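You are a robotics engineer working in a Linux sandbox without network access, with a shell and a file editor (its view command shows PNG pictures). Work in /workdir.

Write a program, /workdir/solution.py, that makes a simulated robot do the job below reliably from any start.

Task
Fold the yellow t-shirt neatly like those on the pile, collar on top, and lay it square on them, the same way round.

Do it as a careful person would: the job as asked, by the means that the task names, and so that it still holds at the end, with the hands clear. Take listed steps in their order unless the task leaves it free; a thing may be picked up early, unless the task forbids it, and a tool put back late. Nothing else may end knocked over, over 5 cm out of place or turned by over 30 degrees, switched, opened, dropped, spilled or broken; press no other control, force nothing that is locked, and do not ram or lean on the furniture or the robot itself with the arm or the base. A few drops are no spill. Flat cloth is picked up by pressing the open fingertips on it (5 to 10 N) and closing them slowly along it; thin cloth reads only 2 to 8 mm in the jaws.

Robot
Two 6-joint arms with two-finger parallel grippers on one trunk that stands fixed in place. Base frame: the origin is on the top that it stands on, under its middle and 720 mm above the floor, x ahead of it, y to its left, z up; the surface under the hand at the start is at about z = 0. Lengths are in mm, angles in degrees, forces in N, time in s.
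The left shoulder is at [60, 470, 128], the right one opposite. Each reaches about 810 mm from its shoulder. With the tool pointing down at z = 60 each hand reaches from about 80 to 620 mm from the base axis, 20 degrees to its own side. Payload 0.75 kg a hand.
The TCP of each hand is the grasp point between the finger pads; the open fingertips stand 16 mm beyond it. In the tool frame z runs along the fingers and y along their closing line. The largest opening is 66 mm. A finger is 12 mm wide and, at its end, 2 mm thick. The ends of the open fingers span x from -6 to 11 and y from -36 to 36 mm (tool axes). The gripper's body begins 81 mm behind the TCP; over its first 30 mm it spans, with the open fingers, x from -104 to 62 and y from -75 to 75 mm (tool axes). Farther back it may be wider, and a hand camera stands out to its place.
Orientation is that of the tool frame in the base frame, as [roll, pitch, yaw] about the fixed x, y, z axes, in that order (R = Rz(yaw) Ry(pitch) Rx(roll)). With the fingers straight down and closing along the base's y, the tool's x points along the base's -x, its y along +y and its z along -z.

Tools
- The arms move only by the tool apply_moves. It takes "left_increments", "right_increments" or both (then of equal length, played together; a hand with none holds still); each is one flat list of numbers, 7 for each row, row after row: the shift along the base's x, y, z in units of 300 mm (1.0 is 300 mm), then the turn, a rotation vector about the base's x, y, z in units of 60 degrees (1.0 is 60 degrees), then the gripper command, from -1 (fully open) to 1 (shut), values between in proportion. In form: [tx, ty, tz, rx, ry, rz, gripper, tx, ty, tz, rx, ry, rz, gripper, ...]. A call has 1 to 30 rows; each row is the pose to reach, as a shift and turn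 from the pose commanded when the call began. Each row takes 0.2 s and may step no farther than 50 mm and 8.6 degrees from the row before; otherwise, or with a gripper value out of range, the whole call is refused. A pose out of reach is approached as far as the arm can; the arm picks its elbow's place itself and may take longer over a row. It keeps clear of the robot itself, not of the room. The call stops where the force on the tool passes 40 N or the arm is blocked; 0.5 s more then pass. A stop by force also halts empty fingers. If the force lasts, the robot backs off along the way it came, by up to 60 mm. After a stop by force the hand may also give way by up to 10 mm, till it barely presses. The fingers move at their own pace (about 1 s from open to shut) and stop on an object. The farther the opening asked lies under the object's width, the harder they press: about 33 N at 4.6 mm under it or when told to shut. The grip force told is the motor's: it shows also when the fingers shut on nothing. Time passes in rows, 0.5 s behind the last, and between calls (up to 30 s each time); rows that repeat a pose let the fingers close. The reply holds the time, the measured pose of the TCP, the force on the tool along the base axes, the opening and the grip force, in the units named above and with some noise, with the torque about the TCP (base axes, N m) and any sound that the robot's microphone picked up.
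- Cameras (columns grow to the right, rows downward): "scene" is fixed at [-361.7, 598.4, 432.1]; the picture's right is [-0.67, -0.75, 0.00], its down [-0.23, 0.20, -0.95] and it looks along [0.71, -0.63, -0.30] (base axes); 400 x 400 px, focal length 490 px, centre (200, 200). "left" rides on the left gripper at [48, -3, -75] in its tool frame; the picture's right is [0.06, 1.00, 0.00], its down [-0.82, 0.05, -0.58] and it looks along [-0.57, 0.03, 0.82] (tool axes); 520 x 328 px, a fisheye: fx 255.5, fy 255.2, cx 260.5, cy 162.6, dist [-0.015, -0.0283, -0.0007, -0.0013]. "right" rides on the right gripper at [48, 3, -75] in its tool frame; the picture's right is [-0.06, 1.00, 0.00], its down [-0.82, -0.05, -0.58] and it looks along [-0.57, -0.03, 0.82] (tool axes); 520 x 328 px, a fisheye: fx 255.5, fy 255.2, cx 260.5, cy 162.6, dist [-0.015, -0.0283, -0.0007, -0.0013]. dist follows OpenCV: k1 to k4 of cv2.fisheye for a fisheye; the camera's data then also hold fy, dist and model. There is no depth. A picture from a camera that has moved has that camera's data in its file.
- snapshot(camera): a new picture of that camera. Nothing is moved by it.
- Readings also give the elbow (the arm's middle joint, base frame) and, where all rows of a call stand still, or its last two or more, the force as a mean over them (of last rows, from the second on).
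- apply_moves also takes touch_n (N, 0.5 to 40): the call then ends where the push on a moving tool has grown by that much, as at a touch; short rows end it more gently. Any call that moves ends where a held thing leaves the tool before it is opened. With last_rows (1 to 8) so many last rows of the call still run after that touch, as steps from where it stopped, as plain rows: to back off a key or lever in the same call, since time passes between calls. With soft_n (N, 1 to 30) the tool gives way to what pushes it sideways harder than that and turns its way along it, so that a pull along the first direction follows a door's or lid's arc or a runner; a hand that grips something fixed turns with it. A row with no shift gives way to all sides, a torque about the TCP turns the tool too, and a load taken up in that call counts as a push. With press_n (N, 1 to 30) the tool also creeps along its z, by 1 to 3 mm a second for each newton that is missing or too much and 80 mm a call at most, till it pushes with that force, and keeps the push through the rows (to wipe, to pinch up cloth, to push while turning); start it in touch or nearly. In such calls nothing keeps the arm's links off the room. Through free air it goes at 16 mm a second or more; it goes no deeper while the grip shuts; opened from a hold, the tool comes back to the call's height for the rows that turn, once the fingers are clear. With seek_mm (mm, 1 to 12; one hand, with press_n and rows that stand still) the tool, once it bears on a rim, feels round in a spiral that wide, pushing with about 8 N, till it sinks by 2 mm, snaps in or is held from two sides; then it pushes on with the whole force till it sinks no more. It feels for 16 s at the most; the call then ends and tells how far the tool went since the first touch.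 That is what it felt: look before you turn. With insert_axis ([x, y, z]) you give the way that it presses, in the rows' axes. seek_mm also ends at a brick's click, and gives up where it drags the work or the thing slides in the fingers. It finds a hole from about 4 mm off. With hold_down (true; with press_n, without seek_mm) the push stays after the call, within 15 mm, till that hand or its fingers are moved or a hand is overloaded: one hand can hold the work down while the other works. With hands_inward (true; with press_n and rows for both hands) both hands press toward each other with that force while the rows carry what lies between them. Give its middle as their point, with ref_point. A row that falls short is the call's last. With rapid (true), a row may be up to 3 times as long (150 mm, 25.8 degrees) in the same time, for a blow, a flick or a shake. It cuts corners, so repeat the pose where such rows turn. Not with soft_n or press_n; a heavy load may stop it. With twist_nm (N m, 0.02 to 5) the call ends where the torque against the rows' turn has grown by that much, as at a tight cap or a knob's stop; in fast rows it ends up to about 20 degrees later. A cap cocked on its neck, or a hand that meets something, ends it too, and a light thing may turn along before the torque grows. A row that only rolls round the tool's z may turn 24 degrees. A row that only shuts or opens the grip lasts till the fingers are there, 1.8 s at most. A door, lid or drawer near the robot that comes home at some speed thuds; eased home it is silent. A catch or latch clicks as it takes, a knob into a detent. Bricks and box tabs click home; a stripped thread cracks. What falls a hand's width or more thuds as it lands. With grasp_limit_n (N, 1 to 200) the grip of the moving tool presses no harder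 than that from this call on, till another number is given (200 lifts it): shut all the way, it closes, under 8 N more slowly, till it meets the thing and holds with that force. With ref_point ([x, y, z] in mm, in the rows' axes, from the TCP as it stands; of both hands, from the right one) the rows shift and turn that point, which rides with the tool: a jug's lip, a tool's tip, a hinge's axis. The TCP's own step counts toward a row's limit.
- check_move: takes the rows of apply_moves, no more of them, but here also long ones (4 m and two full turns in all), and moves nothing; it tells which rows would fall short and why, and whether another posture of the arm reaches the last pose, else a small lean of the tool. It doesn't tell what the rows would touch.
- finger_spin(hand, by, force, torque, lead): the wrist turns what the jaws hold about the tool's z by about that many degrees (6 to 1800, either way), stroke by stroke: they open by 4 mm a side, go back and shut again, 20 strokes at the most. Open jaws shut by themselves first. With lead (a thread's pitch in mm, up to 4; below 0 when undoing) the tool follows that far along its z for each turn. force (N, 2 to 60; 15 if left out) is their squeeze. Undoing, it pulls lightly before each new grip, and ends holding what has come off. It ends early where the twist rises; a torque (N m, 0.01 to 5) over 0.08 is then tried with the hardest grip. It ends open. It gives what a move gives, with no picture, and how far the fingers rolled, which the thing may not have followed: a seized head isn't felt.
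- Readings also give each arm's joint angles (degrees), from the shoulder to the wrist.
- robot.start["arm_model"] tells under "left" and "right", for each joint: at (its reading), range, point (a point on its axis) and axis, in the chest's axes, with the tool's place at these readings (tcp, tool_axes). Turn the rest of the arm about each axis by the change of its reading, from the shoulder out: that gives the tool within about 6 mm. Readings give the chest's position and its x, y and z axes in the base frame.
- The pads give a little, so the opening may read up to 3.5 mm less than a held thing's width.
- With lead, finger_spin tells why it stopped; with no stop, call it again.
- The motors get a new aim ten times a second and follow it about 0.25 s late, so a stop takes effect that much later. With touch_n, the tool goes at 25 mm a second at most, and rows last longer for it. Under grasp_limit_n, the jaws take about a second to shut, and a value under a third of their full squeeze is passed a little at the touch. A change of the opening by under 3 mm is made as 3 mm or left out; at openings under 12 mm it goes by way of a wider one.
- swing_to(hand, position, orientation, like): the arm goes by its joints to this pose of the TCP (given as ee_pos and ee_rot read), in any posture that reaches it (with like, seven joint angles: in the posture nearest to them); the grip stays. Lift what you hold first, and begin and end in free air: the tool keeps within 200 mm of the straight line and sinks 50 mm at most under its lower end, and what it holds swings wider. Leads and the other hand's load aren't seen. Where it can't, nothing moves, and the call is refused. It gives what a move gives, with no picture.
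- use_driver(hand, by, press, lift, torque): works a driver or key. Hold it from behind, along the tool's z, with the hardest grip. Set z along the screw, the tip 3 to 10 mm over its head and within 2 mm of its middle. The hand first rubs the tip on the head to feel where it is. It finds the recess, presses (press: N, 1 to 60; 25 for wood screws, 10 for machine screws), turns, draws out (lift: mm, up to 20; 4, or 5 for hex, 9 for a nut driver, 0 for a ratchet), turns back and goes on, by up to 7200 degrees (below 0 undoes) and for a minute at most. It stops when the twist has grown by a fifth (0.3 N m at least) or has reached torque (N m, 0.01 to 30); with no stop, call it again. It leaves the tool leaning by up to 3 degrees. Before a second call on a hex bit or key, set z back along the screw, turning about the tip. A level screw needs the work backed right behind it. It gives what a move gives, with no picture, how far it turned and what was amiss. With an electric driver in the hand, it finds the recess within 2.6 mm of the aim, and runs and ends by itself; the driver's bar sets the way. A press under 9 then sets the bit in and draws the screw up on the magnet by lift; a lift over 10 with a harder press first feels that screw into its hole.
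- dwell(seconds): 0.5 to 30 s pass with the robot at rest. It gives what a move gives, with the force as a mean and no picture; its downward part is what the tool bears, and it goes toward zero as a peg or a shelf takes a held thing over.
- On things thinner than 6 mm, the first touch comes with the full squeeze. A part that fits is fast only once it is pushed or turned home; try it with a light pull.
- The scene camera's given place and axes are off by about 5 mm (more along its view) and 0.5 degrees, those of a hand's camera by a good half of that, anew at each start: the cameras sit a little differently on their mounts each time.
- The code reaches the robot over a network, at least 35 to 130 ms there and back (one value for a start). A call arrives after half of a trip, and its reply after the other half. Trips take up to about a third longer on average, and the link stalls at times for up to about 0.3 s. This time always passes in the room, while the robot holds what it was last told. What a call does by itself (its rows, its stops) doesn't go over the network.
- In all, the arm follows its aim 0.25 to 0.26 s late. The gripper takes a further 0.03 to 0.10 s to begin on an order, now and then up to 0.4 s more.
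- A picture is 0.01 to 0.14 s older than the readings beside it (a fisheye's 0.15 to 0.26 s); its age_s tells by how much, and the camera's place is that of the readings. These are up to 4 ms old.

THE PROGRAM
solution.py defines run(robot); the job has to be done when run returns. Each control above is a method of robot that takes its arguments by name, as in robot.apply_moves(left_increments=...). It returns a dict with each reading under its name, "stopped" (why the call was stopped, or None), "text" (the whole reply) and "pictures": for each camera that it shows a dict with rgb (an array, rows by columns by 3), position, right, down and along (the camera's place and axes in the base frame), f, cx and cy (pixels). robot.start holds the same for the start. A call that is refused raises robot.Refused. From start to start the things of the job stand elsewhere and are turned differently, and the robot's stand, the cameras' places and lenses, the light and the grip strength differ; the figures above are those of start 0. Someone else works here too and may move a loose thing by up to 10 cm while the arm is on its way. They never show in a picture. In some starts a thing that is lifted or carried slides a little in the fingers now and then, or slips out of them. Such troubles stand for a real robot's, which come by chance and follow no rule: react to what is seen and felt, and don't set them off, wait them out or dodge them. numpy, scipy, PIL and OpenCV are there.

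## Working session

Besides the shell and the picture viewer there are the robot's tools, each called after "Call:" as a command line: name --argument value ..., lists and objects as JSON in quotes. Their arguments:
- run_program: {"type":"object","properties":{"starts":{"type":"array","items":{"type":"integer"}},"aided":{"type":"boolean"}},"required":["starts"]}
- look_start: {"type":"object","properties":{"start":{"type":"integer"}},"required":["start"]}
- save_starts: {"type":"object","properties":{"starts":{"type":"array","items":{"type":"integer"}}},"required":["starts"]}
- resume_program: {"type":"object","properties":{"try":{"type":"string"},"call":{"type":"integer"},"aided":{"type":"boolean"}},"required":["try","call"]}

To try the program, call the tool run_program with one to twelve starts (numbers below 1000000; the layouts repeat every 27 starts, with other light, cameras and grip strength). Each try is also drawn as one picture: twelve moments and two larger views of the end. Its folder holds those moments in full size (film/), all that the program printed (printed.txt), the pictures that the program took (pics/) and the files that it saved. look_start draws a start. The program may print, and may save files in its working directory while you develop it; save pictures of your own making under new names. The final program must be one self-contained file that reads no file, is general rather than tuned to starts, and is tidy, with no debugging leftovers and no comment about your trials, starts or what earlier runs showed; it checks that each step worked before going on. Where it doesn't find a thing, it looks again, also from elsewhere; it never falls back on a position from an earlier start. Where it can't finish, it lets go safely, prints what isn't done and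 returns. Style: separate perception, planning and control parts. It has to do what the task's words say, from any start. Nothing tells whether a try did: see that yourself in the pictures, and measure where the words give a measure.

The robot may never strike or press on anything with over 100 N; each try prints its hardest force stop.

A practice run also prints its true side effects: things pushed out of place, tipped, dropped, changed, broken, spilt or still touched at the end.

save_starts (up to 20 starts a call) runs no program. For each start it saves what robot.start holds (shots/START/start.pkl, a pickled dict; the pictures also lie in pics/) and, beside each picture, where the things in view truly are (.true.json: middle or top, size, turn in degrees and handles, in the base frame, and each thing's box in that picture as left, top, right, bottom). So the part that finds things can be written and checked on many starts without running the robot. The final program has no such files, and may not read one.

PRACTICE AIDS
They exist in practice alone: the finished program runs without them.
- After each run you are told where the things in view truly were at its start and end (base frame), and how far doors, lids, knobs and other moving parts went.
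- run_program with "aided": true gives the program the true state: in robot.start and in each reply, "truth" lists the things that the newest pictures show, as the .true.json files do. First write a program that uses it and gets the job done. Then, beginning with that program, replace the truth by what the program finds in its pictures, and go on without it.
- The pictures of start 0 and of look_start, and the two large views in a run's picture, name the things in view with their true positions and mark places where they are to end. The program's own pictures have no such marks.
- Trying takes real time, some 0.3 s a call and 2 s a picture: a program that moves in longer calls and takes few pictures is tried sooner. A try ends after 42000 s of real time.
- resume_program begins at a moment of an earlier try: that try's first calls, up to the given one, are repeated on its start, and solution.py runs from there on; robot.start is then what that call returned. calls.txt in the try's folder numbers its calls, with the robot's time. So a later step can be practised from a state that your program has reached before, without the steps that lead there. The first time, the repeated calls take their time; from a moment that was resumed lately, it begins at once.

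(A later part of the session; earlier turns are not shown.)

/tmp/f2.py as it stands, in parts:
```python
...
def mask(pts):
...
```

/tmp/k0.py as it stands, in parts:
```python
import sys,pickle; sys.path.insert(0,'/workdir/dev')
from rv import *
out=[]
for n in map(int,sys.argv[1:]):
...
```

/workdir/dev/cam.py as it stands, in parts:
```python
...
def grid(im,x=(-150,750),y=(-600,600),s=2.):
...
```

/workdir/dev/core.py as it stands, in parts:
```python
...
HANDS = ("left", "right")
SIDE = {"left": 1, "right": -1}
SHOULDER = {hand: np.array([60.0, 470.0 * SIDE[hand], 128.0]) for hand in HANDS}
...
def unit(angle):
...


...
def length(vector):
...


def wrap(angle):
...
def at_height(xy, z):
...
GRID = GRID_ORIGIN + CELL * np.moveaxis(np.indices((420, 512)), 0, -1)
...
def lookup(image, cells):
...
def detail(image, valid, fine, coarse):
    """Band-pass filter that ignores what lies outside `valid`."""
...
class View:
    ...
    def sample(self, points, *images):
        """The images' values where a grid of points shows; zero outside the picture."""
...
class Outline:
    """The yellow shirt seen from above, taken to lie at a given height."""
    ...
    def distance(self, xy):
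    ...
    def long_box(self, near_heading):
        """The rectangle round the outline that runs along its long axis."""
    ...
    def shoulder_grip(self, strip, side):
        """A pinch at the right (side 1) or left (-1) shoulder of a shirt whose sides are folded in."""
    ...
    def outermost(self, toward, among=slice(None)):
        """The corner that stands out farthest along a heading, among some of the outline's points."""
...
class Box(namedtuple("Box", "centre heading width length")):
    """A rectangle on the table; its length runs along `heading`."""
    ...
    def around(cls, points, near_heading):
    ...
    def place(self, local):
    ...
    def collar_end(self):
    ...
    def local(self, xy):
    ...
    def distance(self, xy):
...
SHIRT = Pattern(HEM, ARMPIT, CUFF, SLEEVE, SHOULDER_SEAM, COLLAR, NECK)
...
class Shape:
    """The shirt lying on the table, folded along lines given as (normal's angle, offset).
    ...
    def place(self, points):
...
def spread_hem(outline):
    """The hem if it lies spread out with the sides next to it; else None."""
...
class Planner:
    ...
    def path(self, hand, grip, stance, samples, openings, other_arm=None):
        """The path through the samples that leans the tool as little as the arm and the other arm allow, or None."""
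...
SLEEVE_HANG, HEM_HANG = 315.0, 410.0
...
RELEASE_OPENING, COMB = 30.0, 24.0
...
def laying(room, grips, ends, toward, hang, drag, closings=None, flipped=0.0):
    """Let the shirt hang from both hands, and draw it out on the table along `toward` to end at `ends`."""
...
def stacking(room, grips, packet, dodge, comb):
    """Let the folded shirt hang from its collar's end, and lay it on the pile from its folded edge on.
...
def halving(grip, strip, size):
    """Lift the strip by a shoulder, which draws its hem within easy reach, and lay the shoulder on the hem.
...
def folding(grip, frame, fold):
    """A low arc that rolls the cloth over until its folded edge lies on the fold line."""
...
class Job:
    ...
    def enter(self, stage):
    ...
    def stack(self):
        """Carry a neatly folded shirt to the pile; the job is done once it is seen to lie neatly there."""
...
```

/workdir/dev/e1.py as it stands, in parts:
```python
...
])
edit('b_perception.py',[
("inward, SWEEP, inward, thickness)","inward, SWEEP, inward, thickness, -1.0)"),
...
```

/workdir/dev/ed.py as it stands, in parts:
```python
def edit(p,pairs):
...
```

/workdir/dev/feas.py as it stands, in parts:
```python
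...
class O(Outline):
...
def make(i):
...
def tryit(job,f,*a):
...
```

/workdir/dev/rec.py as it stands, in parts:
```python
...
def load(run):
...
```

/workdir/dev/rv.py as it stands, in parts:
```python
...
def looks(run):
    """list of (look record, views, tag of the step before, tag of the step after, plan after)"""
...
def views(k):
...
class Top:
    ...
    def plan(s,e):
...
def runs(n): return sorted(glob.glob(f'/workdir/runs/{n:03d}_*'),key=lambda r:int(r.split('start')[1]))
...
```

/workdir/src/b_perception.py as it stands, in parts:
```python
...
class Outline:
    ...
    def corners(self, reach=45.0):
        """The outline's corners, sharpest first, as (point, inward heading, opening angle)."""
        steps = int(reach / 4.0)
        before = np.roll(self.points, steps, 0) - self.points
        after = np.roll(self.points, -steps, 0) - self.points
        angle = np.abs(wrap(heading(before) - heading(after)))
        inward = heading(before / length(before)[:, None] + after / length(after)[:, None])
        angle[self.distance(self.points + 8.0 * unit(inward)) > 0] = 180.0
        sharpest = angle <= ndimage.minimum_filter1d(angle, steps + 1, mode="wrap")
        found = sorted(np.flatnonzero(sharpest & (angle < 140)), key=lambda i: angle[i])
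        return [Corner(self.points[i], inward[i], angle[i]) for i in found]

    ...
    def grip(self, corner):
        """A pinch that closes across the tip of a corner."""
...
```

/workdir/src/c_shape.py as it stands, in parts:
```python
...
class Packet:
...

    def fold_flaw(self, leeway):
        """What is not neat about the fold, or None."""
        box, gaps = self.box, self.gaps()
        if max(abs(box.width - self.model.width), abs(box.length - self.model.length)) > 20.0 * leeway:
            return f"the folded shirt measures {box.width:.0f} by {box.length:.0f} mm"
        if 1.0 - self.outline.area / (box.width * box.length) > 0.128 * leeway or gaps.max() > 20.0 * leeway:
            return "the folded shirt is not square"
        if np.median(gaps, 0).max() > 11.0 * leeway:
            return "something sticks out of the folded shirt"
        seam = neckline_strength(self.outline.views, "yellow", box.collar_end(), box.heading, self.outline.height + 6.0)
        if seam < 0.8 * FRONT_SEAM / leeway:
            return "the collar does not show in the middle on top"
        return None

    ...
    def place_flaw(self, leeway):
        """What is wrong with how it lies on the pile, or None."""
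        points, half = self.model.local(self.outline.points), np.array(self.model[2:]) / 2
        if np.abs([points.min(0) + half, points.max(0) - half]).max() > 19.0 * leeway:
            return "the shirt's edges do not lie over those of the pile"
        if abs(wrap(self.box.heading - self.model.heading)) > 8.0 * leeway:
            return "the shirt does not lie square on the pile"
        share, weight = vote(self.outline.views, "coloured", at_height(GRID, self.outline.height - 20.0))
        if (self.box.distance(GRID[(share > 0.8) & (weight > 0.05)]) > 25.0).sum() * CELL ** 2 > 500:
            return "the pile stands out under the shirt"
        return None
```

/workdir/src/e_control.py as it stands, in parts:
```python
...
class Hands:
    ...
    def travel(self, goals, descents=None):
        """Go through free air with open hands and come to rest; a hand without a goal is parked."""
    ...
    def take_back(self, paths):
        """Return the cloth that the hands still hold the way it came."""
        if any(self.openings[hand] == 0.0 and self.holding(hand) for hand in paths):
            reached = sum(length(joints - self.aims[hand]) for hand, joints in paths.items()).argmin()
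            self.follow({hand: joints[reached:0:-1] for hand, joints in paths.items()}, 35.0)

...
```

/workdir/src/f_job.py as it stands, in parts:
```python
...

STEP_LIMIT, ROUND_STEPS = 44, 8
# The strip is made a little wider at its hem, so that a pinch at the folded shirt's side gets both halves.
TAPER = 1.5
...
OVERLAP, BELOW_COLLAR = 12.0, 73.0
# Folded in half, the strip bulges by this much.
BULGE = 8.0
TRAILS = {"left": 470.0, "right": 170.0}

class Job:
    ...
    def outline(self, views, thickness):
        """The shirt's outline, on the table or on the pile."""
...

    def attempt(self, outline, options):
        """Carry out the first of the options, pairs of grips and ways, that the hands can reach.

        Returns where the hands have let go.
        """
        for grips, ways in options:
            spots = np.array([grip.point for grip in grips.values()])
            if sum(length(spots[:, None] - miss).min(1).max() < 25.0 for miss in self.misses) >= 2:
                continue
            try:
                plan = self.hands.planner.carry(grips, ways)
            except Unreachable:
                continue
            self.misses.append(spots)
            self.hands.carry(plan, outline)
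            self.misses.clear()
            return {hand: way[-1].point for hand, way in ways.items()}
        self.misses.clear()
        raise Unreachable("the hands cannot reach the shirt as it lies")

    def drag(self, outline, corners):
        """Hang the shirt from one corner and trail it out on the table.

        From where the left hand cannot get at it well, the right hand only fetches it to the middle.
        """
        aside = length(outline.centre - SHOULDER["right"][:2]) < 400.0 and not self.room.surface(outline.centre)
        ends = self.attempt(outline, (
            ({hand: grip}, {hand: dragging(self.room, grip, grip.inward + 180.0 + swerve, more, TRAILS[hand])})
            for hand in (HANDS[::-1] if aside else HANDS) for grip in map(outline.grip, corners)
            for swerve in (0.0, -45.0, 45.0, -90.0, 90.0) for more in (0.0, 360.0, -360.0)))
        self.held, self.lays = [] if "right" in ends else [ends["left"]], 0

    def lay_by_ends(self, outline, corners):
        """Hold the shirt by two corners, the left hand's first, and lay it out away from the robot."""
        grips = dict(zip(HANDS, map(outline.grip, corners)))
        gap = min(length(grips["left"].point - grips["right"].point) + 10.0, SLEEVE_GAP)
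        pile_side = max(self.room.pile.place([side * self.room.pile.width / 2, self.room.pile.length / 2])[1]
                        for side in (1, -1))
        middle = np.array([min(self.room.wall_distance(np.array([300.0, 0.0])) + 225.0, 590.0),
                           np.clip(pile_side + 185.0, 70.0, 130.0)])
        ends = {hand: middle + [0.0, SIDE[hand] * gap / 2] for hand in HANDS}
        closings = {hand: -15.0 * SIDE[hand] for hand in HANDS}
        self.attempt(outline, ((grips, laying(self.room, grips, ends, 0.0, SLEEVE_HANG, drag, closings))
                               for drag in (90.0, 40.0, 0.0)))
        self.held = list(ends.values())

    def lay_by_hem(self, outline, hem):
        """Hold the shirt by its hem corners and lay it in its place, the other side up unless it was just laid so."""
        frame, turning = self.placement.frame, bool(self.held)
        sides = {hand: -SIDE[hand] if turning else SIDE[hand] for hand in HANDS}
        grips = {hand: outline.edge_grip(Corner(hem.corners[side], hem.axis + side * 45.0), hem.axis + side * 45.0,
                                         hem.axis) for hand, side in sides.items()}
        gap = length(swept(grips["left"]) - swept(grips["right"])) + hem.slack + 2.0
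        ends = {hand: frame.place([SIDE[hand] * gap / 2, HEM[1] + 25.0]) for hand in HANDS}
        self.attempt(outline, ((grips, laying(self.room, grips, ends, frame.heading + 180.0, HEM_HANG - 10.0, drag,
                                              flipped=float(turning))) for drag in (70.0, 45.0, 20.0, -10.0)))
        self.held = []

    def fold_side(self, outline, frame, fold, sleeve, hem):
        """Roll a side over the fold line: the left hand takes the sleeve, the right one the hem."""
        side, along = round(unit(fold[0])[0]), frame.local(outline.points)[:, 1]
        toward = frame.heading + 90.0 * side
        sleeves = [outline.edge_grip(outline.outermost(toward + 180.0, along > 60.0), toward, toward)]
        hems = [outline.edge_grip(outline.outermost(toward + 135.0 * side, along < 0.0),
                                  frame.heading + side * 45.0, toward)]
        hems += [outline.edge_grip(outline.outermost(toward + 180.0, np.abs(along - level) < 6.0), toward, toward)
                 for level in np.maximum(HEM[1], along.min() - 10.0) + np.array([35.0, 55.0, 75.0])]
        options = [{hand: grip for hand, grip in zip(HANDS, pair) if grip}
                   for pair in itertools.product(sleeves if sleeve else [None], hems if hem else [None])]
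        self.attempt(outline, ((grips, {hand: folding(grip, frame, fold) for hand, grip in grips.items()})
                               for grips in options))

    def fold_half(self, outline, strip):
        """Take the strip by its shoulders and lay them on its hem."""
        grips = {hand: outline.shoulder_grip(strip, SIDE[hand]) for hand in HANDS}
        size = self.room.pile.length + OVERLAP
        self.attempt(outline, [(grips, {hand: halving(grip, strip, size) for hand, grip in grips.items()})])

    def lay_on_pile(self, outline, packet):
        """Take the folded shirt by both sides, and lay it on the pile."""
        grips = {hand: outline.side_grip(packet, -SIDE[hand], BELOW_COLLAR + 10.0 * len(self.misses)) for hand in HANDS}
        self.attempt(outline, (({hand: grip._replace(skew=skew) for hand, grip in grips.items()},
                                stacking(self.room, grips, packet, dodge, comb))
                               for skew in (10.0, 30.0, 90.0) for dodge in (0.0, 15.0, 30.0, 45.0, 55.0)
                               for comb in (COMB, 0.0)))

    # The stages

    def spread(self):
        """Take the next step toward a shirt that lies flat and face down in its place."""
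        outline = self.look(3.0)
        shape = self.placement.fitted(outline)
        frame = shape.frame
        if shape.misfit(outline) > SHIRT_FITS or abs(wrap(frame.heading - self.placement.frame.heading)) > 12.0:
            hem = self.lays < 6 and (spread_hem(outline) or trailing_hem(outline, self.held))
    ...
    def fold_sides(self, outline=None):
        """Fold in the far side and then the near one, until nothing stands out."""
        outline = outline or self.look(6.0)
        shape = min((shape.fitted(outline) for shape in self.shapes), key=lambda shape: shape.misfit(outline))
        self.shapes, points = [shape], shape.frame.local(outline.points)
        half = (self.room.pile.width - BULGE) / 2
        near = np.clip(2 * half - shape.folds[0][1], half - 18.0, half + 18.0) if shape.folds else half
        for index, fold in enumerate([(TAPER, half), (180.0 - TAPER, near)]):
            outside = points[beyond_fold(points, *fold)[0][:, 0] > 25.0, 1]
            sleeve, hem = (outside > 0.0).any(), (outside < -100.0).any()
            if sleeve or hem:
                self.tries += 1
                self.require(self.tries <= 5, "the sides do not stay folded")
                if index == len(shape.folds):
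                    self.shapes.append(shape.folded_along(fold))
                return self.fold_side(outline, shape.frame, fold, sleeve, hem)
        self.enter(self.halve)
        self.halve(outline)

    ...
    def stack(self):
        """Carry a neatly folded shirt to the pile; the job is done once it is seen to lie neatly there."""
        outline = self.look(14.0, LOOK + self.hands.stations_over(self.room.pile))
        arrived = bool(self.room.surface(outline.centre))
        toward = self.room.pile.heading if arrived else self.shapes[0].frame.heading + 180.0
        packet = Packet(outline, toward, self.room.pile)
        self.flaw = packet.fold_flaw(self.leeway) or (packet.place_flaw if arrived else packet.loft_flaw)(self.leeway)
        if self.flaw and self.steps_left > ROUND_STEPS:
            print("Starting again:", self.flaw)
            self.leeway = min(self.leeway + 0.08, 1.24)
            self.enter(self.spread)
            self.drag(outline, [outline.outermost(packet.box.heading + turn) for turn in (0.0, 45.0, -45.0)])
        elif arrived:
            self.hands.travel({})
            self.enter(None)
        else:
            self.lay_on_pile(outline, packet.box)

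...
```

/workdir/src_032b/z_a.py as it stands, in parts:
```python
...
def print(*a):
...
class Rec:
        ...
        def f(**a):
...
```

View /workdir/pics/a.png

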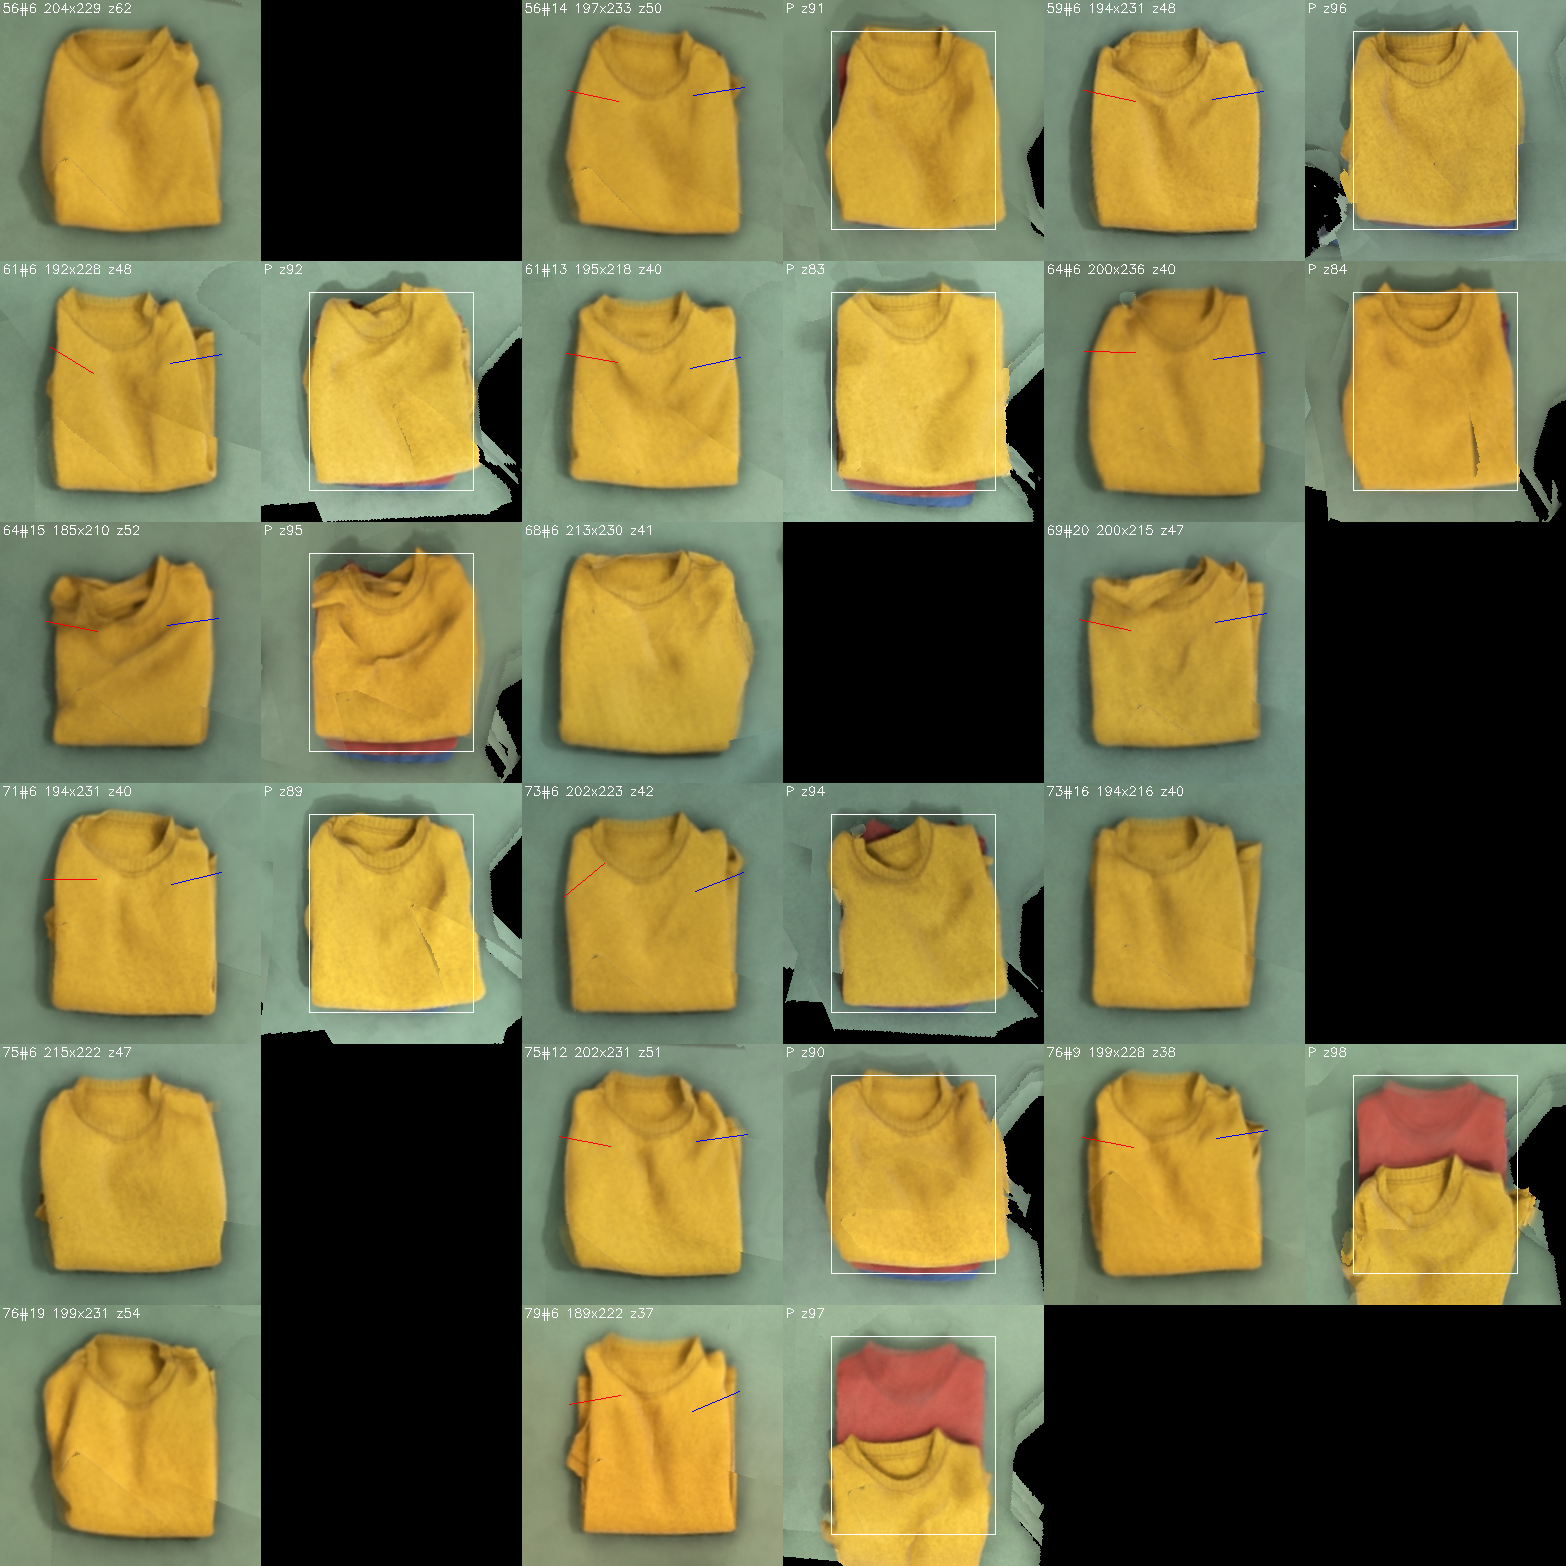

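```bash
cd /workdir/dev; cat > /tmp/l1.py <<'EOF'
import sys,pickle; sys.path.insert(0,'/workdir/dev'); sys.path.insert(0,'/tmp')
from rv import *
from feas import O
from f2 import mask
np.set_printoptions(precision=0,suppress=True,linewidth=220)
rows=[]
for n in map(int,sys.argv[1:]):
  for r in runs(n):
    K=looks(r); s=r.split('start')[1]
    for i,k in enumerate(K[:-1]):
        if k['plans'] and k['plans'][0]['tag']=='fold_half' and K[i+1]['before']=='fold_half':
            o=O(mask(k['points'])); F=Box(*k['shape'][0]); S=o.long_box(F.heading); k1=K[i+1]
            T0,T1=k['truth'],k1['truth']; xy=lambda p:np.array(p)[...,:2]
            n0,n1=S.local(xy(T0['neck'])),S.local(xy(T1['neck'])); h0,h1=S.local(xy(T0['own_corners'][:2])),S.local(xy(T1['own_corners'][:2]))
            P=S.local(o.points); w=[(P[abs(P[:,1]-y)<8,0].min(),P[abs(P[:,1]-y)<8,0].max()) for y in(-170,-20,130)]
            B=Box.around(k1['points'],F.heading+180); nb=B.local(xy(T1['neck']))
            e=k['plans'][0]; pl=np.array([[S.local(e['paths'][h][0][j,:2])[0] for j in (0,e['rests'][-2])] for h in HANDS]).ravel()
            on=np.nan
            if i+2<len(K) and K[i+2]['before']=='lay_on_pile' and Box(*K[i+2]['pile']).distance(K[i+2]['points'].mean(0))<-60:
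                k2=K[i+2]; B2=Box.around(k2['points'],k2['pile'][1]); on=B2.local(xy(k2['truth']['neck']))[0]
            row=np.r_[k['shape'][1][0][1],k['shape'][1][1][1],wrap(S.heading-F.heading),n0[0],n1[0],h0[:,0].mean(),(h1-h0)[:,0].mean(),(h1-h0)[:,1].mean(),wrap(B.heading-S.heading-180),nb[0],on]; rows.append(np.r_[row,np.ravel(w),pl])
            print(f'{s}#{i}'.ljust(6),row,np.ravel(w),pl)
print('far near dS neck0 neck1 hem0 hemdx hemdy dB neckB neckP'); print(np.nanmean(rows,0)); print(np.nanstd(rows,0))
EOF
python3 /tmp/l1.py 32
```

```text
56#5   [ 79. 100.   0.  10.  12.   3.  -5. 136.  -6. -20.  nan] [-94.  94. -88.  92. -83.  86.] [ 52.  58. -63. -69.]
56#13  [ 74. 105.  -2.  12.   9. -16.  -7. 125.  -5. -12.  -1.] [-86.  85. -87.  85. -88.  89.] [ 54.  60. -60. -66.]
59#5   [ 79. 102.  -1.  10.   6. -17.   3. 111.  -9. -15. -13.] [-90.  87. -82.  90. -83.  88.] [ 56.  62. -57. -63.]
61#5   [ 82.  97.  -1.   4.   1. -11. -10. 130.  -4. -17.  -6.] [-89.  89. -81.  88. -77.  81.] [ 52.  58. -42. -55.]
61#12  [ 81.  99.   0.  14.  16. -13.   4. 134.   3.  -8. -14.] [-89.  93. -92.  89. -90.  89.] [ 70.  75. -65. -71.]
64#5   [ 87.  94.  -0.  -7.  -1.   8.   6. 114.  -9.   5.   5.] [-89.  89. -85.  89. -81.  85.] [ 57.  63. -44. -57.]
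64#14  [ 82.  99.   2.  -5.  -5.  -3.  -7. 105.  -6.  -1. -10.] [-89.  76. -83.  90. -78.  81.] [ 66.  72. -62. -68.]
68#5   [ 74. 106.  -1.   8.   2. -10.   5. 125.  -8. -18.  nan] [-89.  86. -87.  89. -88.  83.] [ 57.  63. -59. -68.]
69#19  [ 77. 103.  -1.  25.  18.   4.  10. 101. -17.  -5.  nan] [-95.  97. -82.  97. -80.  93.] [ 72.  78. -57. -63.]
71#5   [ 80. 101.  -1.  11.  -4. -15.  -6. 139.  -4.  -2.  -1.] [-91.  93. -84.  90. -81.  84.] [ 50.  56. -59. -65.]
73#5   [ 83.  98.   1.  16.  14.  -9. -10. 115.  -7. -22. -32.] [-87.  93. -86.  92. -79.  88.] [ 61.  67. -61. -67.]
73#15  [ 79. 102.   1.   3.  -0.   3.  -9. 101. -15. -21.  nan] [-96.  99. -82.  90. -74.  83.] [ 52.  58. -44. -51.]
75#5   [ 72. 108.  -1.  10.  17.   2.   7. 123.  -6. -18.  nan] [-91.  92. -86.  92. -86.  88.] [ 58.  64. -57. -67.]
75#11  [ 72. 108.   1.   7.   4.  -3.  -9. 118.  -5.  -9. -20.] [-99. 100. -89.  89. -82.  80.] [ 52.  58. -55. -61.]
76#8   [ 74. 106.   4.  10.   8. -18.   2. 128.  -9. -14.  nan] [-95.  94. -86.  91. -80.  84.] [ 52.  58. -47. -53.]
76#18  [ 69. 108.  -1.   5.   4. -11.  -2. 118.  -6.  -2.  nan] [-86.  88. -87.  81. -85.  76.] [ 44.  50. -55. -61.]
79#5   [ 82.  99.  -0.   3.  -9. -17.  -3. 131.  -6.   4.  nan] [-90.  95. -82.  90. -80.  84.] [ 61.  67. -57. -66.]
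far near dS neck0 neck1 hem0 hemdx hemdy dB neckB neckP
[ 78. 102.   0.   8.   5.  -7.  -2. 121.  -7. -10. -10. -91.  91. -85.  90. -82.  85.  57.  63. -55. -63.]
[ 5.  4.  1.  7.  8.  8.  6. 12.  4.  9. 11.  4.  6.  3.  3.  4.  4.  7.  7.  7.  6.]
```

```bash
cd /workdir/dev; cat > /tmp/e5.py <<'EOF'
import sys; sys.path.insert(0,'/workdir/dev')
from ed import edit
edit('f_job.py',[
('''# Folded in half, the strip bulges by this much.
BULGE = 8.0
''','''# The strip bulges by this much once it is folded in half; its first side rolls this far over the line aimed at.
BULGE, OVERROLL = 8.0, 10.0
'''),
('enumerate([(TAPER, half), (180.0 - TAPER, near)])','enumerate([(TAPER, half + OVERROLL), (180.0 - TAPER, near)])'),
])
EOF
python3 /tmp/e5.py; python3 build.py; cat > /tmp/h5.py <<'EOF'
import sys,pickle; sys.path.insert(0,'/workdir/dev'); sys.path.insert(0,'/tmp')
from rv import *
from feas import O,make,show,tryit
from f2 import mask
np.set_printoptions(precision=0,suppress=True,linewidth=220)
def one(r):
    s=int(r.split('start')[1]); out=[]
    K=looks(r); job=make(s%27); job.room.walls=K[0]['walls']; job.room.pile=Box(*K[0]['pile'])
    for h in HANDS: job.hands.arms[h].errors=K[0]['errors'][h]
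    for i,k in enumerate(K):
        if k['before']!='fold_side' or len(k['shape'][1])<2 and not(i+1<len(K) and K[i+1]['before']!='fold_side'): continue
        if k['plans'] and k['plans'][0]['tag']=='fold_side': continue
        F=Box(*k['shape'][0]); job.out=[]
        for d in(0,12):
            o=O(mask(k['points']+d*unit(F.heading-90))); S=o.long_box(F.heading); tryit(job,job.fold_half,o,S)
        g={h:o.shoulder_grip(S,SIDE[h]) for h in HANDS}
        out.append(f'{s}#{i} '+' |'.join(job.out)+f" gap {length(g['left'].point-g['right'].point):.0f} rr {length(g['right'].point-SHOULDER['right'][:2]):.0f}")
    return out
if __name__=='__main__':
    from multiprocessing import Pool
    with Pool(2) as P: R=P.map(one,runs(32),1)
    for o in R: print('\n'.join(o))
EOF
python3 /tmp/h5.py
```

```text
55#8  UNREACHABLE                                   4s | UNREACHABLE                                   3s gap 64 rr 712
55#9  UNREACHABLE                                   4s | UNREACHABLE                                   4s gap 66 rr 710
56#5  l sk  0 lean  3/ 3/20 r sk -1 lean 35/38/25  0s | l sk  0 lean  3/ 3/21 r sk -1 lean 35/43/25  0s gap 127 rr 681
56#13  l sk  0 lean  3/ 3/22 r sk -1 lean 28/36/27  0s | l sk  0 lean  3/ 3/21 r sk -1 lean 35/43/27  0s gap 125 rr 676
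59#5  l sk  0 lean  3/ 3/21 r sk -1 lean 42/43/26  0s | l sk  0 lean  8/ 5/28 r sk -1 lean 42/48/36  0s gap 126 rr 686
61#5  l sk  0 lean  3/ 3/20 r sk 29 lean 42/55/31  0s | l sk  0 lean  3/ 3/21 r sk 29 lean 42/55/31  0s gap 112 rr 736
61#12  l sk  0 lean  8/ 5/18 r sk -1 lean 35/43/38  0s | l sk  0 lean  8/ 5/18 r sk -1 lean 35/43/38  0s gap 145 rr 684
64#5  l sk -0 lean  3/ 3/16 r sk  9 lean 42/50/20  0s | l sk  0 lean  8/ 5/43 r sk 19 lean 42/55/39  0s gap 120 rr 731
64#14  l sk  0 lean  8/ 5/15 r sk -1 lean 42/54/33  0s | l sk  0 lean  8/ 5/16 r sk  9 lean 42/54/30  0s gap 141 rr 708
68#5  l sk -0 lean  3/ 3/24 r sk  9 lean 42/35/18  0s | l sk  0 lean  3/ 3/26 r sk  9 lean 42/39/23  0s gap 128 rr 662
69#19  l sk  0 lean  3/ 3/15 r sk -1 lean 35/43/18  0s | l sk -0 lean  3/ 3/16 r sk -1 lean 35/43/17  0s gap 141 rr 686
71#5  l sk  0 lean  3/ 3/26 r sk -1 lean 42/46/38  0s | l sk  0 lean  3/ 3/13 r sk  9 lean 42/49/38  0s gap 124 rr 705
73#5  l sk  0 lean  8/ 5/28 r sk -1 lean 42/47/36  0s | l sk  0 lean  8/ 5/28 r sk -1 lean 42/49/36  0s gap 134 rr 702
73#15  l sk  0 lean  3/ 3/15 r sk -1 lean 42/50/30  0s | l sk  0 lean  3/ 3/17 r sk  9 lean 42/51/26  0s gap 107 rr 714
75#5  l sk -0 lean  3/ 3/20 r sk  9 lean 42/48/24  0s | l sk  0 lean  3/ 3/21 r sk 19 lean 42/49/20  0s gap 131 rr 709
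75#11  l sk  0 lean  3/ 3/18 r sk -1 lean 42/43/28  0s | l sk  0 lean  3/ 3/20 r sk -1 lean 42/43/28  0s gap 119 rr 687
76#8  l sk -0 lean  3/ 3/15 r sk -1 lean 35/38/32  1s | l sk  0 lean  3/ 3/15 r sk -1 lean 35/43/32  0s gap 112 rr 679
76#18  l sk  0 lean  3/ 3/18 r sk -1 lean 35/43/31  0s | l sk  0 lean  3/ 3/18 r sk -1 lean 42/45/33  0s gap 110 rr 693
79#5  l sk  0 lean  8/ 5/18 r sk  9 lean 42/49/38  0s | l sk  0 lean  3/ 3/18 r sk 19 lean 42/50/36  0s gap 134 rr 717
```

```bash
cd /workdir/dev; sed -i 's/o=O(mask(k\[.points.\]+d\*unit(F.heading-90)))/o=O(mask(F.place(F.local(k["points"])*[.95,1]+[d,0])))/; s/for d in(0,12)/for d in(9,)/' /tmp/h5.py; python3 /tmp/h5.py | cut -c1-90; python3 /tmp/k0.py 31 32 | cut -c1-50; cat > /tmp/k8.py <<'EOF'
import sys,pickle,time; sys.path.insert(0,'/workdir/dev'); sys.path.insert(0,'/tmp')
from rv import *
K=pickle.load(open('/tmp/packets.pkl','rb'))
def prof(views, colour, top, toward, height):
    patch = at_height(Box(top, toward, 0.0, 0.0).place(np.moveaxis(np.mgrid[-90:91:2.0, -120:21:2.0], 0, -1)), height)
    grain, total = 0.0, 1e-12
    for view in views:
        image, valid = view.sample(patch, view.brightness, getattr(view, colour) & view.open)
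        valid = ndimage.binary_erosion(valid > 0.99, iterations=2)
        weight = valid * view.weight(patch) ** 5
        grain, total = grain + weight * detail(image, valid, 1.0, 4.0), total + weight
    M=np.arange(-44.0, 45.0, 2.0)
    middle, depth, half_width, rise, slant = (grid.reshape(-1, 1) for grid in np.meshgrid(
        M, np.arange(48.0, 83.0, 2.0), [35.0, 44.0], [15.0, 22.0, 29.0], [-5.0, 0.0, 5.0]))
    along = np.linspace(-1.0, 1.0, 41)
    seams = np.stack([middle + half_width * along, rise * np.abs(along) ** 2.3 + slant * along - depth], -1)
    s=np.percentile(-lookup(grain / total, (seams + [90.0, 120.0]) / 2.0), 35, axis=1)
    return middle[s.argmax(),0],s.max(),s[abs(middle[:,0])<19].max()
for k in K:
    V=views(k); p=Box(*k['pile']); z=k['top']*k['on']+14.; o=Outline(V,z); b=Box.around(o.points,p.heading if k['on'] else -62.)
    m,s,s0=prof(V,'yellow',b.collar_end(),b.heading,z+6)
    print(k['name'].ljust(7),f"true {b.local(np.array(k['truth']['neck'][:2]))[0]:4.0f} seen {m:4.0f} s{100*s:.1f} s0 {100*s0:.1f}")
EOF
python3 /tmp/k8.py
```

```text
55#8  UNREACHABLE                                   3s gap 58 rr 708
55#9  UNREACHABLE                                   2s gap 50 rr 708
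56#5  l sk  0 lean  3/ 3/20 r sk -1 lean 35/43/28  0s gap 119 rr 683
56#13  l sk  0 lean  3/ 3/20 r sk -1 lean 35/43/30  0s gap 118 rr 677
59#5  l sk  0 lean  3/ 3/21 r sk -1 lean 42/43/26  0s gap 118 rr 688
61#5  l sk  0 lean  3/ 3/20 r sk 39 lean 42/55/37  0s gap 104 rr 739
61#12  l sk  0 lean  3/ 3/18 r sk -1 lean 35/43/38  0s gap 136 rr 686
64#5  l sk  0 lean  3/ 3/16 r sk 19 lean 42/55/26  0s gap 113 rr 731
64#14  l sk -0 lean  3/ 3/15 r sk  9 lean 42/50/15  0s gap 132 rr 710
68#5  l sk  0 lean  3/ 3/26 r sk  9 lean 42/39/28  0s gap 120 rr 663
69#19  l sk  0 lean  3/ 3/16 r sk -1 lean 35/43/18  0s gap 133 rr 687
71#5  l sk  0 lean  3/ 3/15 r sk  9 lean 42/49/28  0s gap 111 rr 709
73#5  l sk  0 lean  3/ 3/20 r sk  9 lean 42/50/37  0s gap 126 rr 704
73#15  l sk  0 lean  3/ 3/15 r sk  9 lean 42/51/29  0s gap 101 rr 713
75#5  l sk  0 lean  3/ 3/21 r sk 19 lean 42/49/25  0s gap 125 rr 708
75#11  l sk  0 lean  3/ 3/18 r sk -1 lean 42/44/29  0s gap 108 rr 692
76#8  l sk  0 lean  8/ 5/15 r sk -1 lean 35/43/35  0s gap 103 rr 685
76#18  l sk  0 lean  3/ 3/18 r sk -1 lean 42/45/35  0s gap 101 rr 695
79#5  l sk  0 lean  3/ 3/18 r sk 19 lean 42/54/21  0s gap 124 rr 720
27 ['31/43P', '32/56', '32/56', '32/56P', '32/59',
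31/43P  true  -12 seen   -6 s4.9 s0 4.9
32/56   true  -20 seen  -14 s3.0 s0 3.0
32/56   true  -12 seen   -6 s4.8 s0 4.8
32/56P  true   -1 seen    4 s4.8 s0 4.8
32/59   true  -15 seen   -8 s4.2 s0 4.2
32/59P  true  -13 seen  -22 s5.8 s0 5.7
32/61   true  -17 seen   -8 s3.7 s0 3.7
32/61P  true   -6 seen    0 s4.2 s0 4.2
32/61   true   -8 seen   -2 s4.7 s0 4.7
32/61P  true  -14 seen   -6 s3.9 s0 3.9
32/64   true    5 seen   14 s4.5 s0 4.5
32/64P  true    5 seen   14 s8.5 s0 8.5
32/64   true   -1 seen  -16 s8.4 s0 8.4
32/64P  true  -10 seen  -12 s6.6 s0 6.6
32/68   true  -18 seen  -10 s4.0 s0 4.0
32/69   true   -5 seen  -42 s6.5 s0 3.0
32/71   true   -2 seen    8 s4.3 s0 4.3
32/71P  true   -1 seen  -10 s5.2 s0 5.2
32/73   true  -22 seen   -8 s4.7 s0 4.7
32/73P  true  -32 seen  -20 s9.2 s0 9.1
32/73   true  -21 seen  -24 s4.8 s0 4.2
32/75   true  -18 seen  -18 s3.5 s0 3.5
32/75   true   -9 seen    8 s4.0 s0 4.0
32/75P  true  -20 seen  -12 s4.0 s0 4.0
32/76   true  -14 seen  -12 s4.2 s0 4.2
32/76   true   -2 seen   10 s4.4 s0 4.4
32/79   true    4 seen    4 s3.8 s0 3.8
```

```bash
cd /workdir/dev; cat > /tmp/e6.py <<'EOF'
import sys; sys.path.insert(0,'/workdir/dev')
from ed import edit
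edit('b_perception.py',[
('np.flatnonzero(sharpest & (angle < 140))','np.flatnonzero(sharpest & (angle <= max(140.0, angle.min())))'),
])
edit('e_control.py',[
('joints[reached:0:-1] for','joints[1:reached][::-1] for'),
])
edit('c_shape.py',[
('''    def fold_flaw(self, leeway):''','''    def offset(self):
        """How far the edge that lies worst is from that of the pile."""
        points, half = self.model.local(self.outline.points), np.array(self.model[2:]) / 2
        return np.abs([points.min(0) + half, points.max(0) - half]).max()

    def fold_flaw(self, leeway):'''),
('''        points, half = self.model.local(self.outline.points), np.array(self.model[2:]) / 2
        if np.abs([points.min(0) + half, points.max(0) - half]).max() > 19.0 * leeway:''','''        if self.offset() > 19.0 * leeway:'''),
])
edit('f_job.py',[
('STEP_LIMIT, ROUND_STEPS = 44, 8','STEP_LIMIT, ROUND_STEPS = 44, 12'),
('def attempt(self, outline, options):','def attempt(self, action, outline, options):'),
('''            self.misses.append(spots)
''','''            print(action)
            self.misses.append(spots)
'''),
('ends = self.attempt(outline, (\n','ends = self.attempt("Trailing the shirt from a corner", outline, (\n'),
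('''        self.attempt(outline, ((grips, laying(self.room, grips, ends, 0.0, SLEEVE_HANG, drag, closings))
                               for drag in (90.0, 40.0, 0.0)))
''','''        self.attempt("Laying it out by two corners", outline, (
            (grips, laying(self.room, grips, ends, 0.0, SLEEVE_HANG, drag, closings)) for drag in (90.0, 40.0, 0.0)))
'''),
('''        self.attempt(outline, ((grips, laying(self.room, grips, ends, frame.heading + 180.0, HEM_HANG - 10.0, drag,
                                              flipped=float(turning))) for drag in (70.0, 45.0, 20.0, -10.0)))
''','''        self.attempt("Laying it out by its hem", outline, (
            (grips, laying(self.room, grips, ends, frame.heading + 180.0, HEM_HANG - 10.0, drag, None, float(turning)))
            for drag in (70.0, 45.0, 20.0, -10.0)))
'''),
('''        self.attempt(outline, ((grips, {hand: folding(grip, frame, fold) for hand, grip in grips.items()})
                               for grips in options))
''','''        self.attempt("Folding in a side", outline, (
            (grips, {hand: folding(grip, frame, fold) for hand, grip in grips.items()}) for grips in options))
'''),
('''        size = self.room.pile.length + OVERLAP
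        self.attempt(outline, [(grips, {hand: halving(grip, strip, size) for hand, grip in grips.items()})])
''','''        ways = {hand: halving(grip, strip, self.room.pile.length + OVERLAP) for hand, grip in grips.items()}
        self.attempt("Folding it in half", outline, [(grips, ways)])
'''),
(('        self.attempt(outline, (({hand: grip._replace(skew','    # The stages'),
'''        self.attempt("Laying it on the pile", outline, (
            ({hand: grips[hand]._replace(skew=skew) for hand in HANDS}, stacking(self.room, grips, packet, dodge, comb))
            for skew in (10.0, 30.0, 90.0) for dodge in (0.0, 15.0, 30.0, 45.0, 55.0) for comb in (COMB, 0.0)))

'''),
('''            self.hands.travel({})
''','''            print(f"It measures {packet.box.width:.0f} by {packet.box.length:.0f} mm,",
                  f"and its edges lie within {packet.offset():.0f} mm of the pile's")
            self.hands.travel({})
'''),
])
EOF
python3 /tmp/e6.py; python3 build.py; awk 'length>120{print FILENAME": "FNR}' ../src/[a-f]_*.py; for i in 6 14; do timeout 280 python3 dry.py $i 2>&1 | cut -c1-200 | tail -32 > /tmp/dry$i.txt & done; wait; cat /tmp/dry6.txt /tmp/dry14.txt
```

```text
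Trailing the shirt from a corner
6 drag cpu 38.6 sim 16.7 awake 13.0  l [ 92. 274.] skew 0 lean 0/65/0 top 520
  pile [ 0.1 -0.1 -0.2]
Laying it out by two corners
6 lay_by_ends cpu 3.6 sim 17.6 awake 12.2  l [560. 347.] skew 0 lean 0/0/0 top 340 r [271.  35.] skew 0 lean 0/20/15 top 340
  pile [-0.1  0.1  0.2]
Laying it out by its hem
6 lay_by_hem cpu 3.5 sim 19.8 awake 14.4  l [302. 293.] skew 0 lean 0/40/35 top 425 r [275.   2.] skew -0 lean 0/90/0 top 425
  pile [-0.1  0.1  0.2]
 fold [ 1.5 95.9] [1, 1] shape [374.7  92.1] 120.2 [] 0.7
Folding in a side
6 fold_side cpu 1.6 sim 14.2 awake 8.6  l [522. 293.] skew 0 lean 0/0/0 top 90 r [602.  -9.] skew -10 lean 42/48/22 top 67
  pile [0. 0. 0.]
 fold [178.5  87.2] [1, 1] shape [375.2  92.3] 120.2 [-2.  84.6] 0.6
Folding in a side
6 fold_side cpu 1.6 sim 16.6 awake 8.0  l [128.  64.] skew 0 lean 0/0/0 top 90 r [ 350. -156.] skew 0 lean 0/0/0 top 67
  pile [ 0.1 -0.1 -0.2]
 strip [376.4  90.3 120.3 184.  420.9]
Folding it in half
   !! t=248.1 clearance 15 margin -4
6 fold_half cpu 1.8 sim 20.2 awake 11.4  l [351. 292.] skew 0 lean 3/23/13 top 205 r [213. 212.] skew -1 lean 42/48/35 top 205
  pile [-0.   0.2  0.1]
 packet [387.2  71.7 300.1] 183x217 f0.95 g3/6 s11.3 None
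loft 26.0
Laying it on the pile
6 lay_on_pile cpu 5.1 sim 17.4 awake 9.4  l [468.  74.] skew 0 lean 9/14/9 top 195 r [345.   6.] skew 3 lean 36/36/36 top 195
  pile unseen
ON PILE [-0.4 -0.2  0.2] 182x221 f1.00 g0/1 s13.2 None
PLACE OK
It measures 182 by 221 mm, and its edges lie within 3 mm of the pile's
DONE None
6 total sim 310 awake 77
  pile [ 0.4  0.4 -0. ]
Trailing the shirt from a corner
14 drag cpu 47.0 sim 16.9 awake 13.0  l [ 35. 301.] skew 0 lean 21/65/0 top 520
  pile [-0.  -0.1  0. ]
Laying it out by two corners
14 lay_by_ends cpu 1.6 sim 19.2 awake 11.8  l [451. 418.] skew -0 lean 0/10/10 top 340 r [257.  37.] skew 0 lean 0/10/10 top 340
  pile [0. 0. 0.]
Laying it out by its hem
14 lay_by_hem cpu 1.7 sim 22.8 awake 15.0  l [203. 229.] skew 0 lean 0/50/45 top 425 r [186. -63.] skew 0 lean 0/95/0 top 425
  pile [ 0.  -0.  -0.1]
 fold [ 1.5 95.7] [1, 1] shape [280.5   9.3] 95.0 [] 0.7
Folding in a side
14 fold_side cpu 1.5 sim 13.4 awake 8.2  l [498. 129.] skew 10 lean 21/21/0 top 90 r [ 445. -179.] skew 0 lean 0/0/0 top 67
  pile [-0.   0.   0.1]
 fold [178.5  87.1] [1, 1] shape [281.    9.3] 95.0 [-2.  84.3] 0.6
Folding in a side
14 fold_side cpu 3.4 sim 13.4 awake 8.0  l [46. 89.] skew 0 lean 14/14/0 top 90 r [ 152. -205.] skew 0 lean 0/0/0 top 67
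  pile [ 0.  -0.  -0.1]
 strip [280.5   6.8  95.  184.2 421.4]
Folding it in half
14 fold_half cpu 1.8 sim 30.2 awake 11.8  l [343. 201.] skew 0 lean 3/38/38 top 205 r [185. 187.] skew 19 lean 35/39/30 top 205
  pile [ 0.  -0.1  0. ]
 packet [281.8 -14.2 275.7] 184x218 f0.94 g4/8 s11.2 None
loft 26.0
Laying it on the pile
14 lay_on_pile cpu 9.4 sim 22.6 awake 9.2  l [355. -42.] skew -1 lean 16/27/11 top 200 r [217. -58.] skew -12 lean 29/62/42 top 200
  pile unseen
ON PILE [-0.   0.2  0.1] 182x224 f1.00 g0/1 s12.3 None
PLACE OK
It measures 182 by 224 mm, and its edges lie within 3 mm of the pile's
DONE None
14 total sim 318 awake 77
```

```bash
cd /workdir/dev; ls /tmp/cal_*.pkl | wc -l; cat > /tmp/reg.py <<'EOF'
import sys,pickle,builtins; sys.path.insert(0,'/workdir/dev')
from feas import *
import core
core.print=lambda *a:None
def one(i):
    job=make(i); arms,V,*_=pickle.load(open(f'/tmp/cal_{i}.pkl','rb')); o=Outline(V,3.)
    job.look=lambda *a:o; tryit(job,job.spread); g=job.plan.grips; s=f"{i:2d} {list(g)[0][0]}{next(iter(g.values())).point.round()} "
    rng=np.random.default_rng(i); f=job.placement.frame; bad=[]
    for v in range(3):
        sh=Shape(f.place(rng.normal(size=2)*12),f.heading+rng.normal()*4); job.shapes=[sh]; job.enter(job.fold_sides); job.out=[]
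        for folds in([],[(0.,84.)],[(0.,84.),(180.,88.)]):
            S=Shape(sh.frame.centre,sh.frame.heading,folds); o=O(S.distance(GRID,SHIRT)<0); tryit(job,job.fold_sides,o)
        bad+=[(v,j) for j,t in enumerate(job.out) if 'UNR' in t]
        # sleeves remedy and hem lay
        job.out=[]; o=O(sh.distance(GRID,SHIRT)<0); tryit(job,job.lay_by_ends,o,[o.outermost(sh.frame.heading+t) for t in(-75.,75.)])
        a,b=job.held; o=O(Shape((a+b)/2-[108,0]+rng.normal(size=2)*[20,10],rng.normal()*3,[(90,100)]).distance(GRID,SHIRT)<0); h=spread_hem(o); tryit(job,job.lay_by_hem,o,h)
        bad+=[(v,j+3) for j,t in enumerate(job.out) if 'UNR' in t]
    return s+str(bad)
if __name__=='__main__':
    from multiprocessing import Pool
    with Pool(2) as P: print('\n'.join(P.map(one,range(27),1)))
EOF
time python3 /tmp/reg.py
```

```text
12multiprocessing.pool.RemoteTraceback: 
"""
Traceback (most recent call last):
  File "/tmp/reg.py", line 6, in one
    job=make(i); arms,V,*_=pickle.load(open(f'/tmp/cal_{i}.pkl','rb')); o=Outline(V,3.)
                                       ~~~~^^^^^^^^^^^^^^^^^^^^^^^^^^
FileNotFoundError: [Errno 2] No such file or directory: '/tmp/cal_1.pkl'
"""

The above exception was the direct cause of the following exception:

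Traceback (most recent call last):
  File "/tmp/reg.py", line 21, in <module>
    with Pool(2) as P: print('\n'.join(P.map(one,range(27),1)))
                                       ~~~~~^^^^^^^^^^^^^^^^^
FileNotFoundError: [Errno 2] No such file or directory: '/tmp/cal_1.pkl'

real	1m18.071s
user	2m22.339s
sys	0m7.281s
```

```bash
cd /workdir/dev; python3 - <<'EOF'
import pickle,numpy as np
L=pickle.load(open('/workdir/dev/layouts.pkl','rb')); print(type(L),len(L)); x=L[0][4]; print(type(x),getattr(x,'shape',None))
EOF
sed -i "s#arms,V,\*_=pickle.load(open(f'/tmp/cal_{i}.pkl','rb')); o=Outline(V,3.)#sys.path.insert(0,'/tmp'); from f2 import mask; x=LAY[i][4]; o=O(x if x.dtype==bool else mask(x))#" /tmp/reg.py; time python3 /tmp/reg.py 2>&1 | tail -30
```

```text
<class 'dict'> 27
<class 'str'> None
multiprocessing.pool.RemoteTraceback: 
"""
Traceback (most recent call last):
  File "/tmp/reg.py", line 6, in one
    job=make(i); sys.path.insert(0,'/tmp'); from f2 import mask; x=LAY[i][4]; o=O(x if x.dtype==bool else mask(x))
                                                                                       ^^^^^^^
AttributeError: 'str' object has no attribute 'dtype'
"""

The above exception was the direct cause of the following exception:

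Traceback (most recent call last):
  File "/tmp/reg.py", line 21, in <module>
    with Pool(2) as P: print('\n'.join(P.map(one,range(27),1)))
                                       ~~~~~^^^^^^^^^^^^^^^^^
AttributeError: 'str' object has no attribute 'dtype'
real	0m2.380s
user	0m3.577s
sys	0m0.543s
```

```bash
cd /workdir/dev; python3 - <<'EOF'
import pickle,numpy as np
L=pickle.load(open('/workdir/dev/layouts.pkl','rb')); print([L[i][4] for i in range(27)])
EOF
sed -i "s#x=LAY\[i\]\[4\]; o=O(x if x.dtype==bool else mask(x))#import rec; d=LAY[i][4]; d=d if d[0]=='/' else '/workdir/runs/'+d; o=O(mask(next(e for e in rec.load(d) if e['kind']=='look')['points']))#" /tmp/reg.py; time python3 /tmp/reg.py 2>&1 | tail -30
```

```text
['s/025_start0', 's/025_start1', 's/025_start2', 's/025_start3', 's/025_start4', 's/024_start5', 's/025_start6', 's/024_start7', 's/024_start8', 's/024_start9', '/025_start10', '/024_start11', '/024_start12', '/024_start13', '/024_start14', '/025_start15', '/024_start16', '/020_start17', '/024_start18', '/024_start19', '/024_start20', '/020_start21', '/022_start22', '/025_start23', '/025_start24', '/025_start25', '/025_start26']
multiprocessing.pool.RemoteTraceback: 
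"""
Traceback (most recent call last):
  File "/tmp/reg.py", line 6, in one
    job=make(i); sys.path.insert(0,'/tmp'); from f2 import mask; import rec; d=LAY[i][4]; d=d if d[0]=='/' else '/workdir/runs/'+d; o=O(mask(next(e for e in rec.load(d) if e['kind']=='look')['points']))
                                                                                                                                                             ~~~~~~~~^^^
  File "/workdir/dev/rec.py", line 10, in load
    with open(run+'/rec.pkl','rb') as f:
         ~~~~^^^^^^^^^^^^^^^^^^^^^
FileNotFoundError: [Errno 2] No such file or directory: '/workdir/runs/s/025_start1/rec.pkl'
"""

The above exception was the direct cause of the following exception:

Traceback (most recent call last):
  File "/tmp/reg.py", line 21, in <module>
    with Pool(2) as P: print('\n'.join(P.map(one,range(27),1)))
                                       ~~~~~^^^^^^^^^^^^^^^^^
FileNotFoundError: [Errno 2] No such file or directory: '/workdir/runs/s/025_start1/rec.pkl'
real	0m2.345s
user	0m3.568s
sys	0m0.489s
```

```bash
cd /workdir/dev; sed -i "s#d=d if d\[0\]=='/' else '/workdir/runs/'+d#d='/workdir/runs/'+d.split('/')[-1]#" /tmp/reg.py; time python3 /tmp/reg.py 2>&1 | tail -30
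```

```text
 0 l[ 82. 222.] []
 1 l[ 79. 263.] []
 2 l[134. 269.] []
 3 l[157. 187.] []
 4 l[103.  79.] []
 5 l[ 27. 317.] []
 6 l[ 89. 274.] [(0, 2)]
 7 l[180. 120.] []
 8 l[176. 143.] []
 9 l[165. 315.] []
10 l[197. 138.] []
11 l[ 74. 185.] []
12 l[123. 171.] []
13 l[151. 280.] []
14 l[ 40. 300.] []
15 l[106. 259.] []
16 l[117. 114.] []
17 l[ 94. 213.] []
18 l[191. 165.] []
19 l[184. 242.] []
20 l[ 56. 284.] []
21 l[  3. 295.] []
22 l[238. 232.] [(2, 0)]
23 l[ 80. 206.] []
24 l[162. 137.] []
25 l[ 98. 309.] [(1, 0)]
26 l[160. 219.] []
real	2m23.165s
user	4m25.983s
sys	0m4.435s
```

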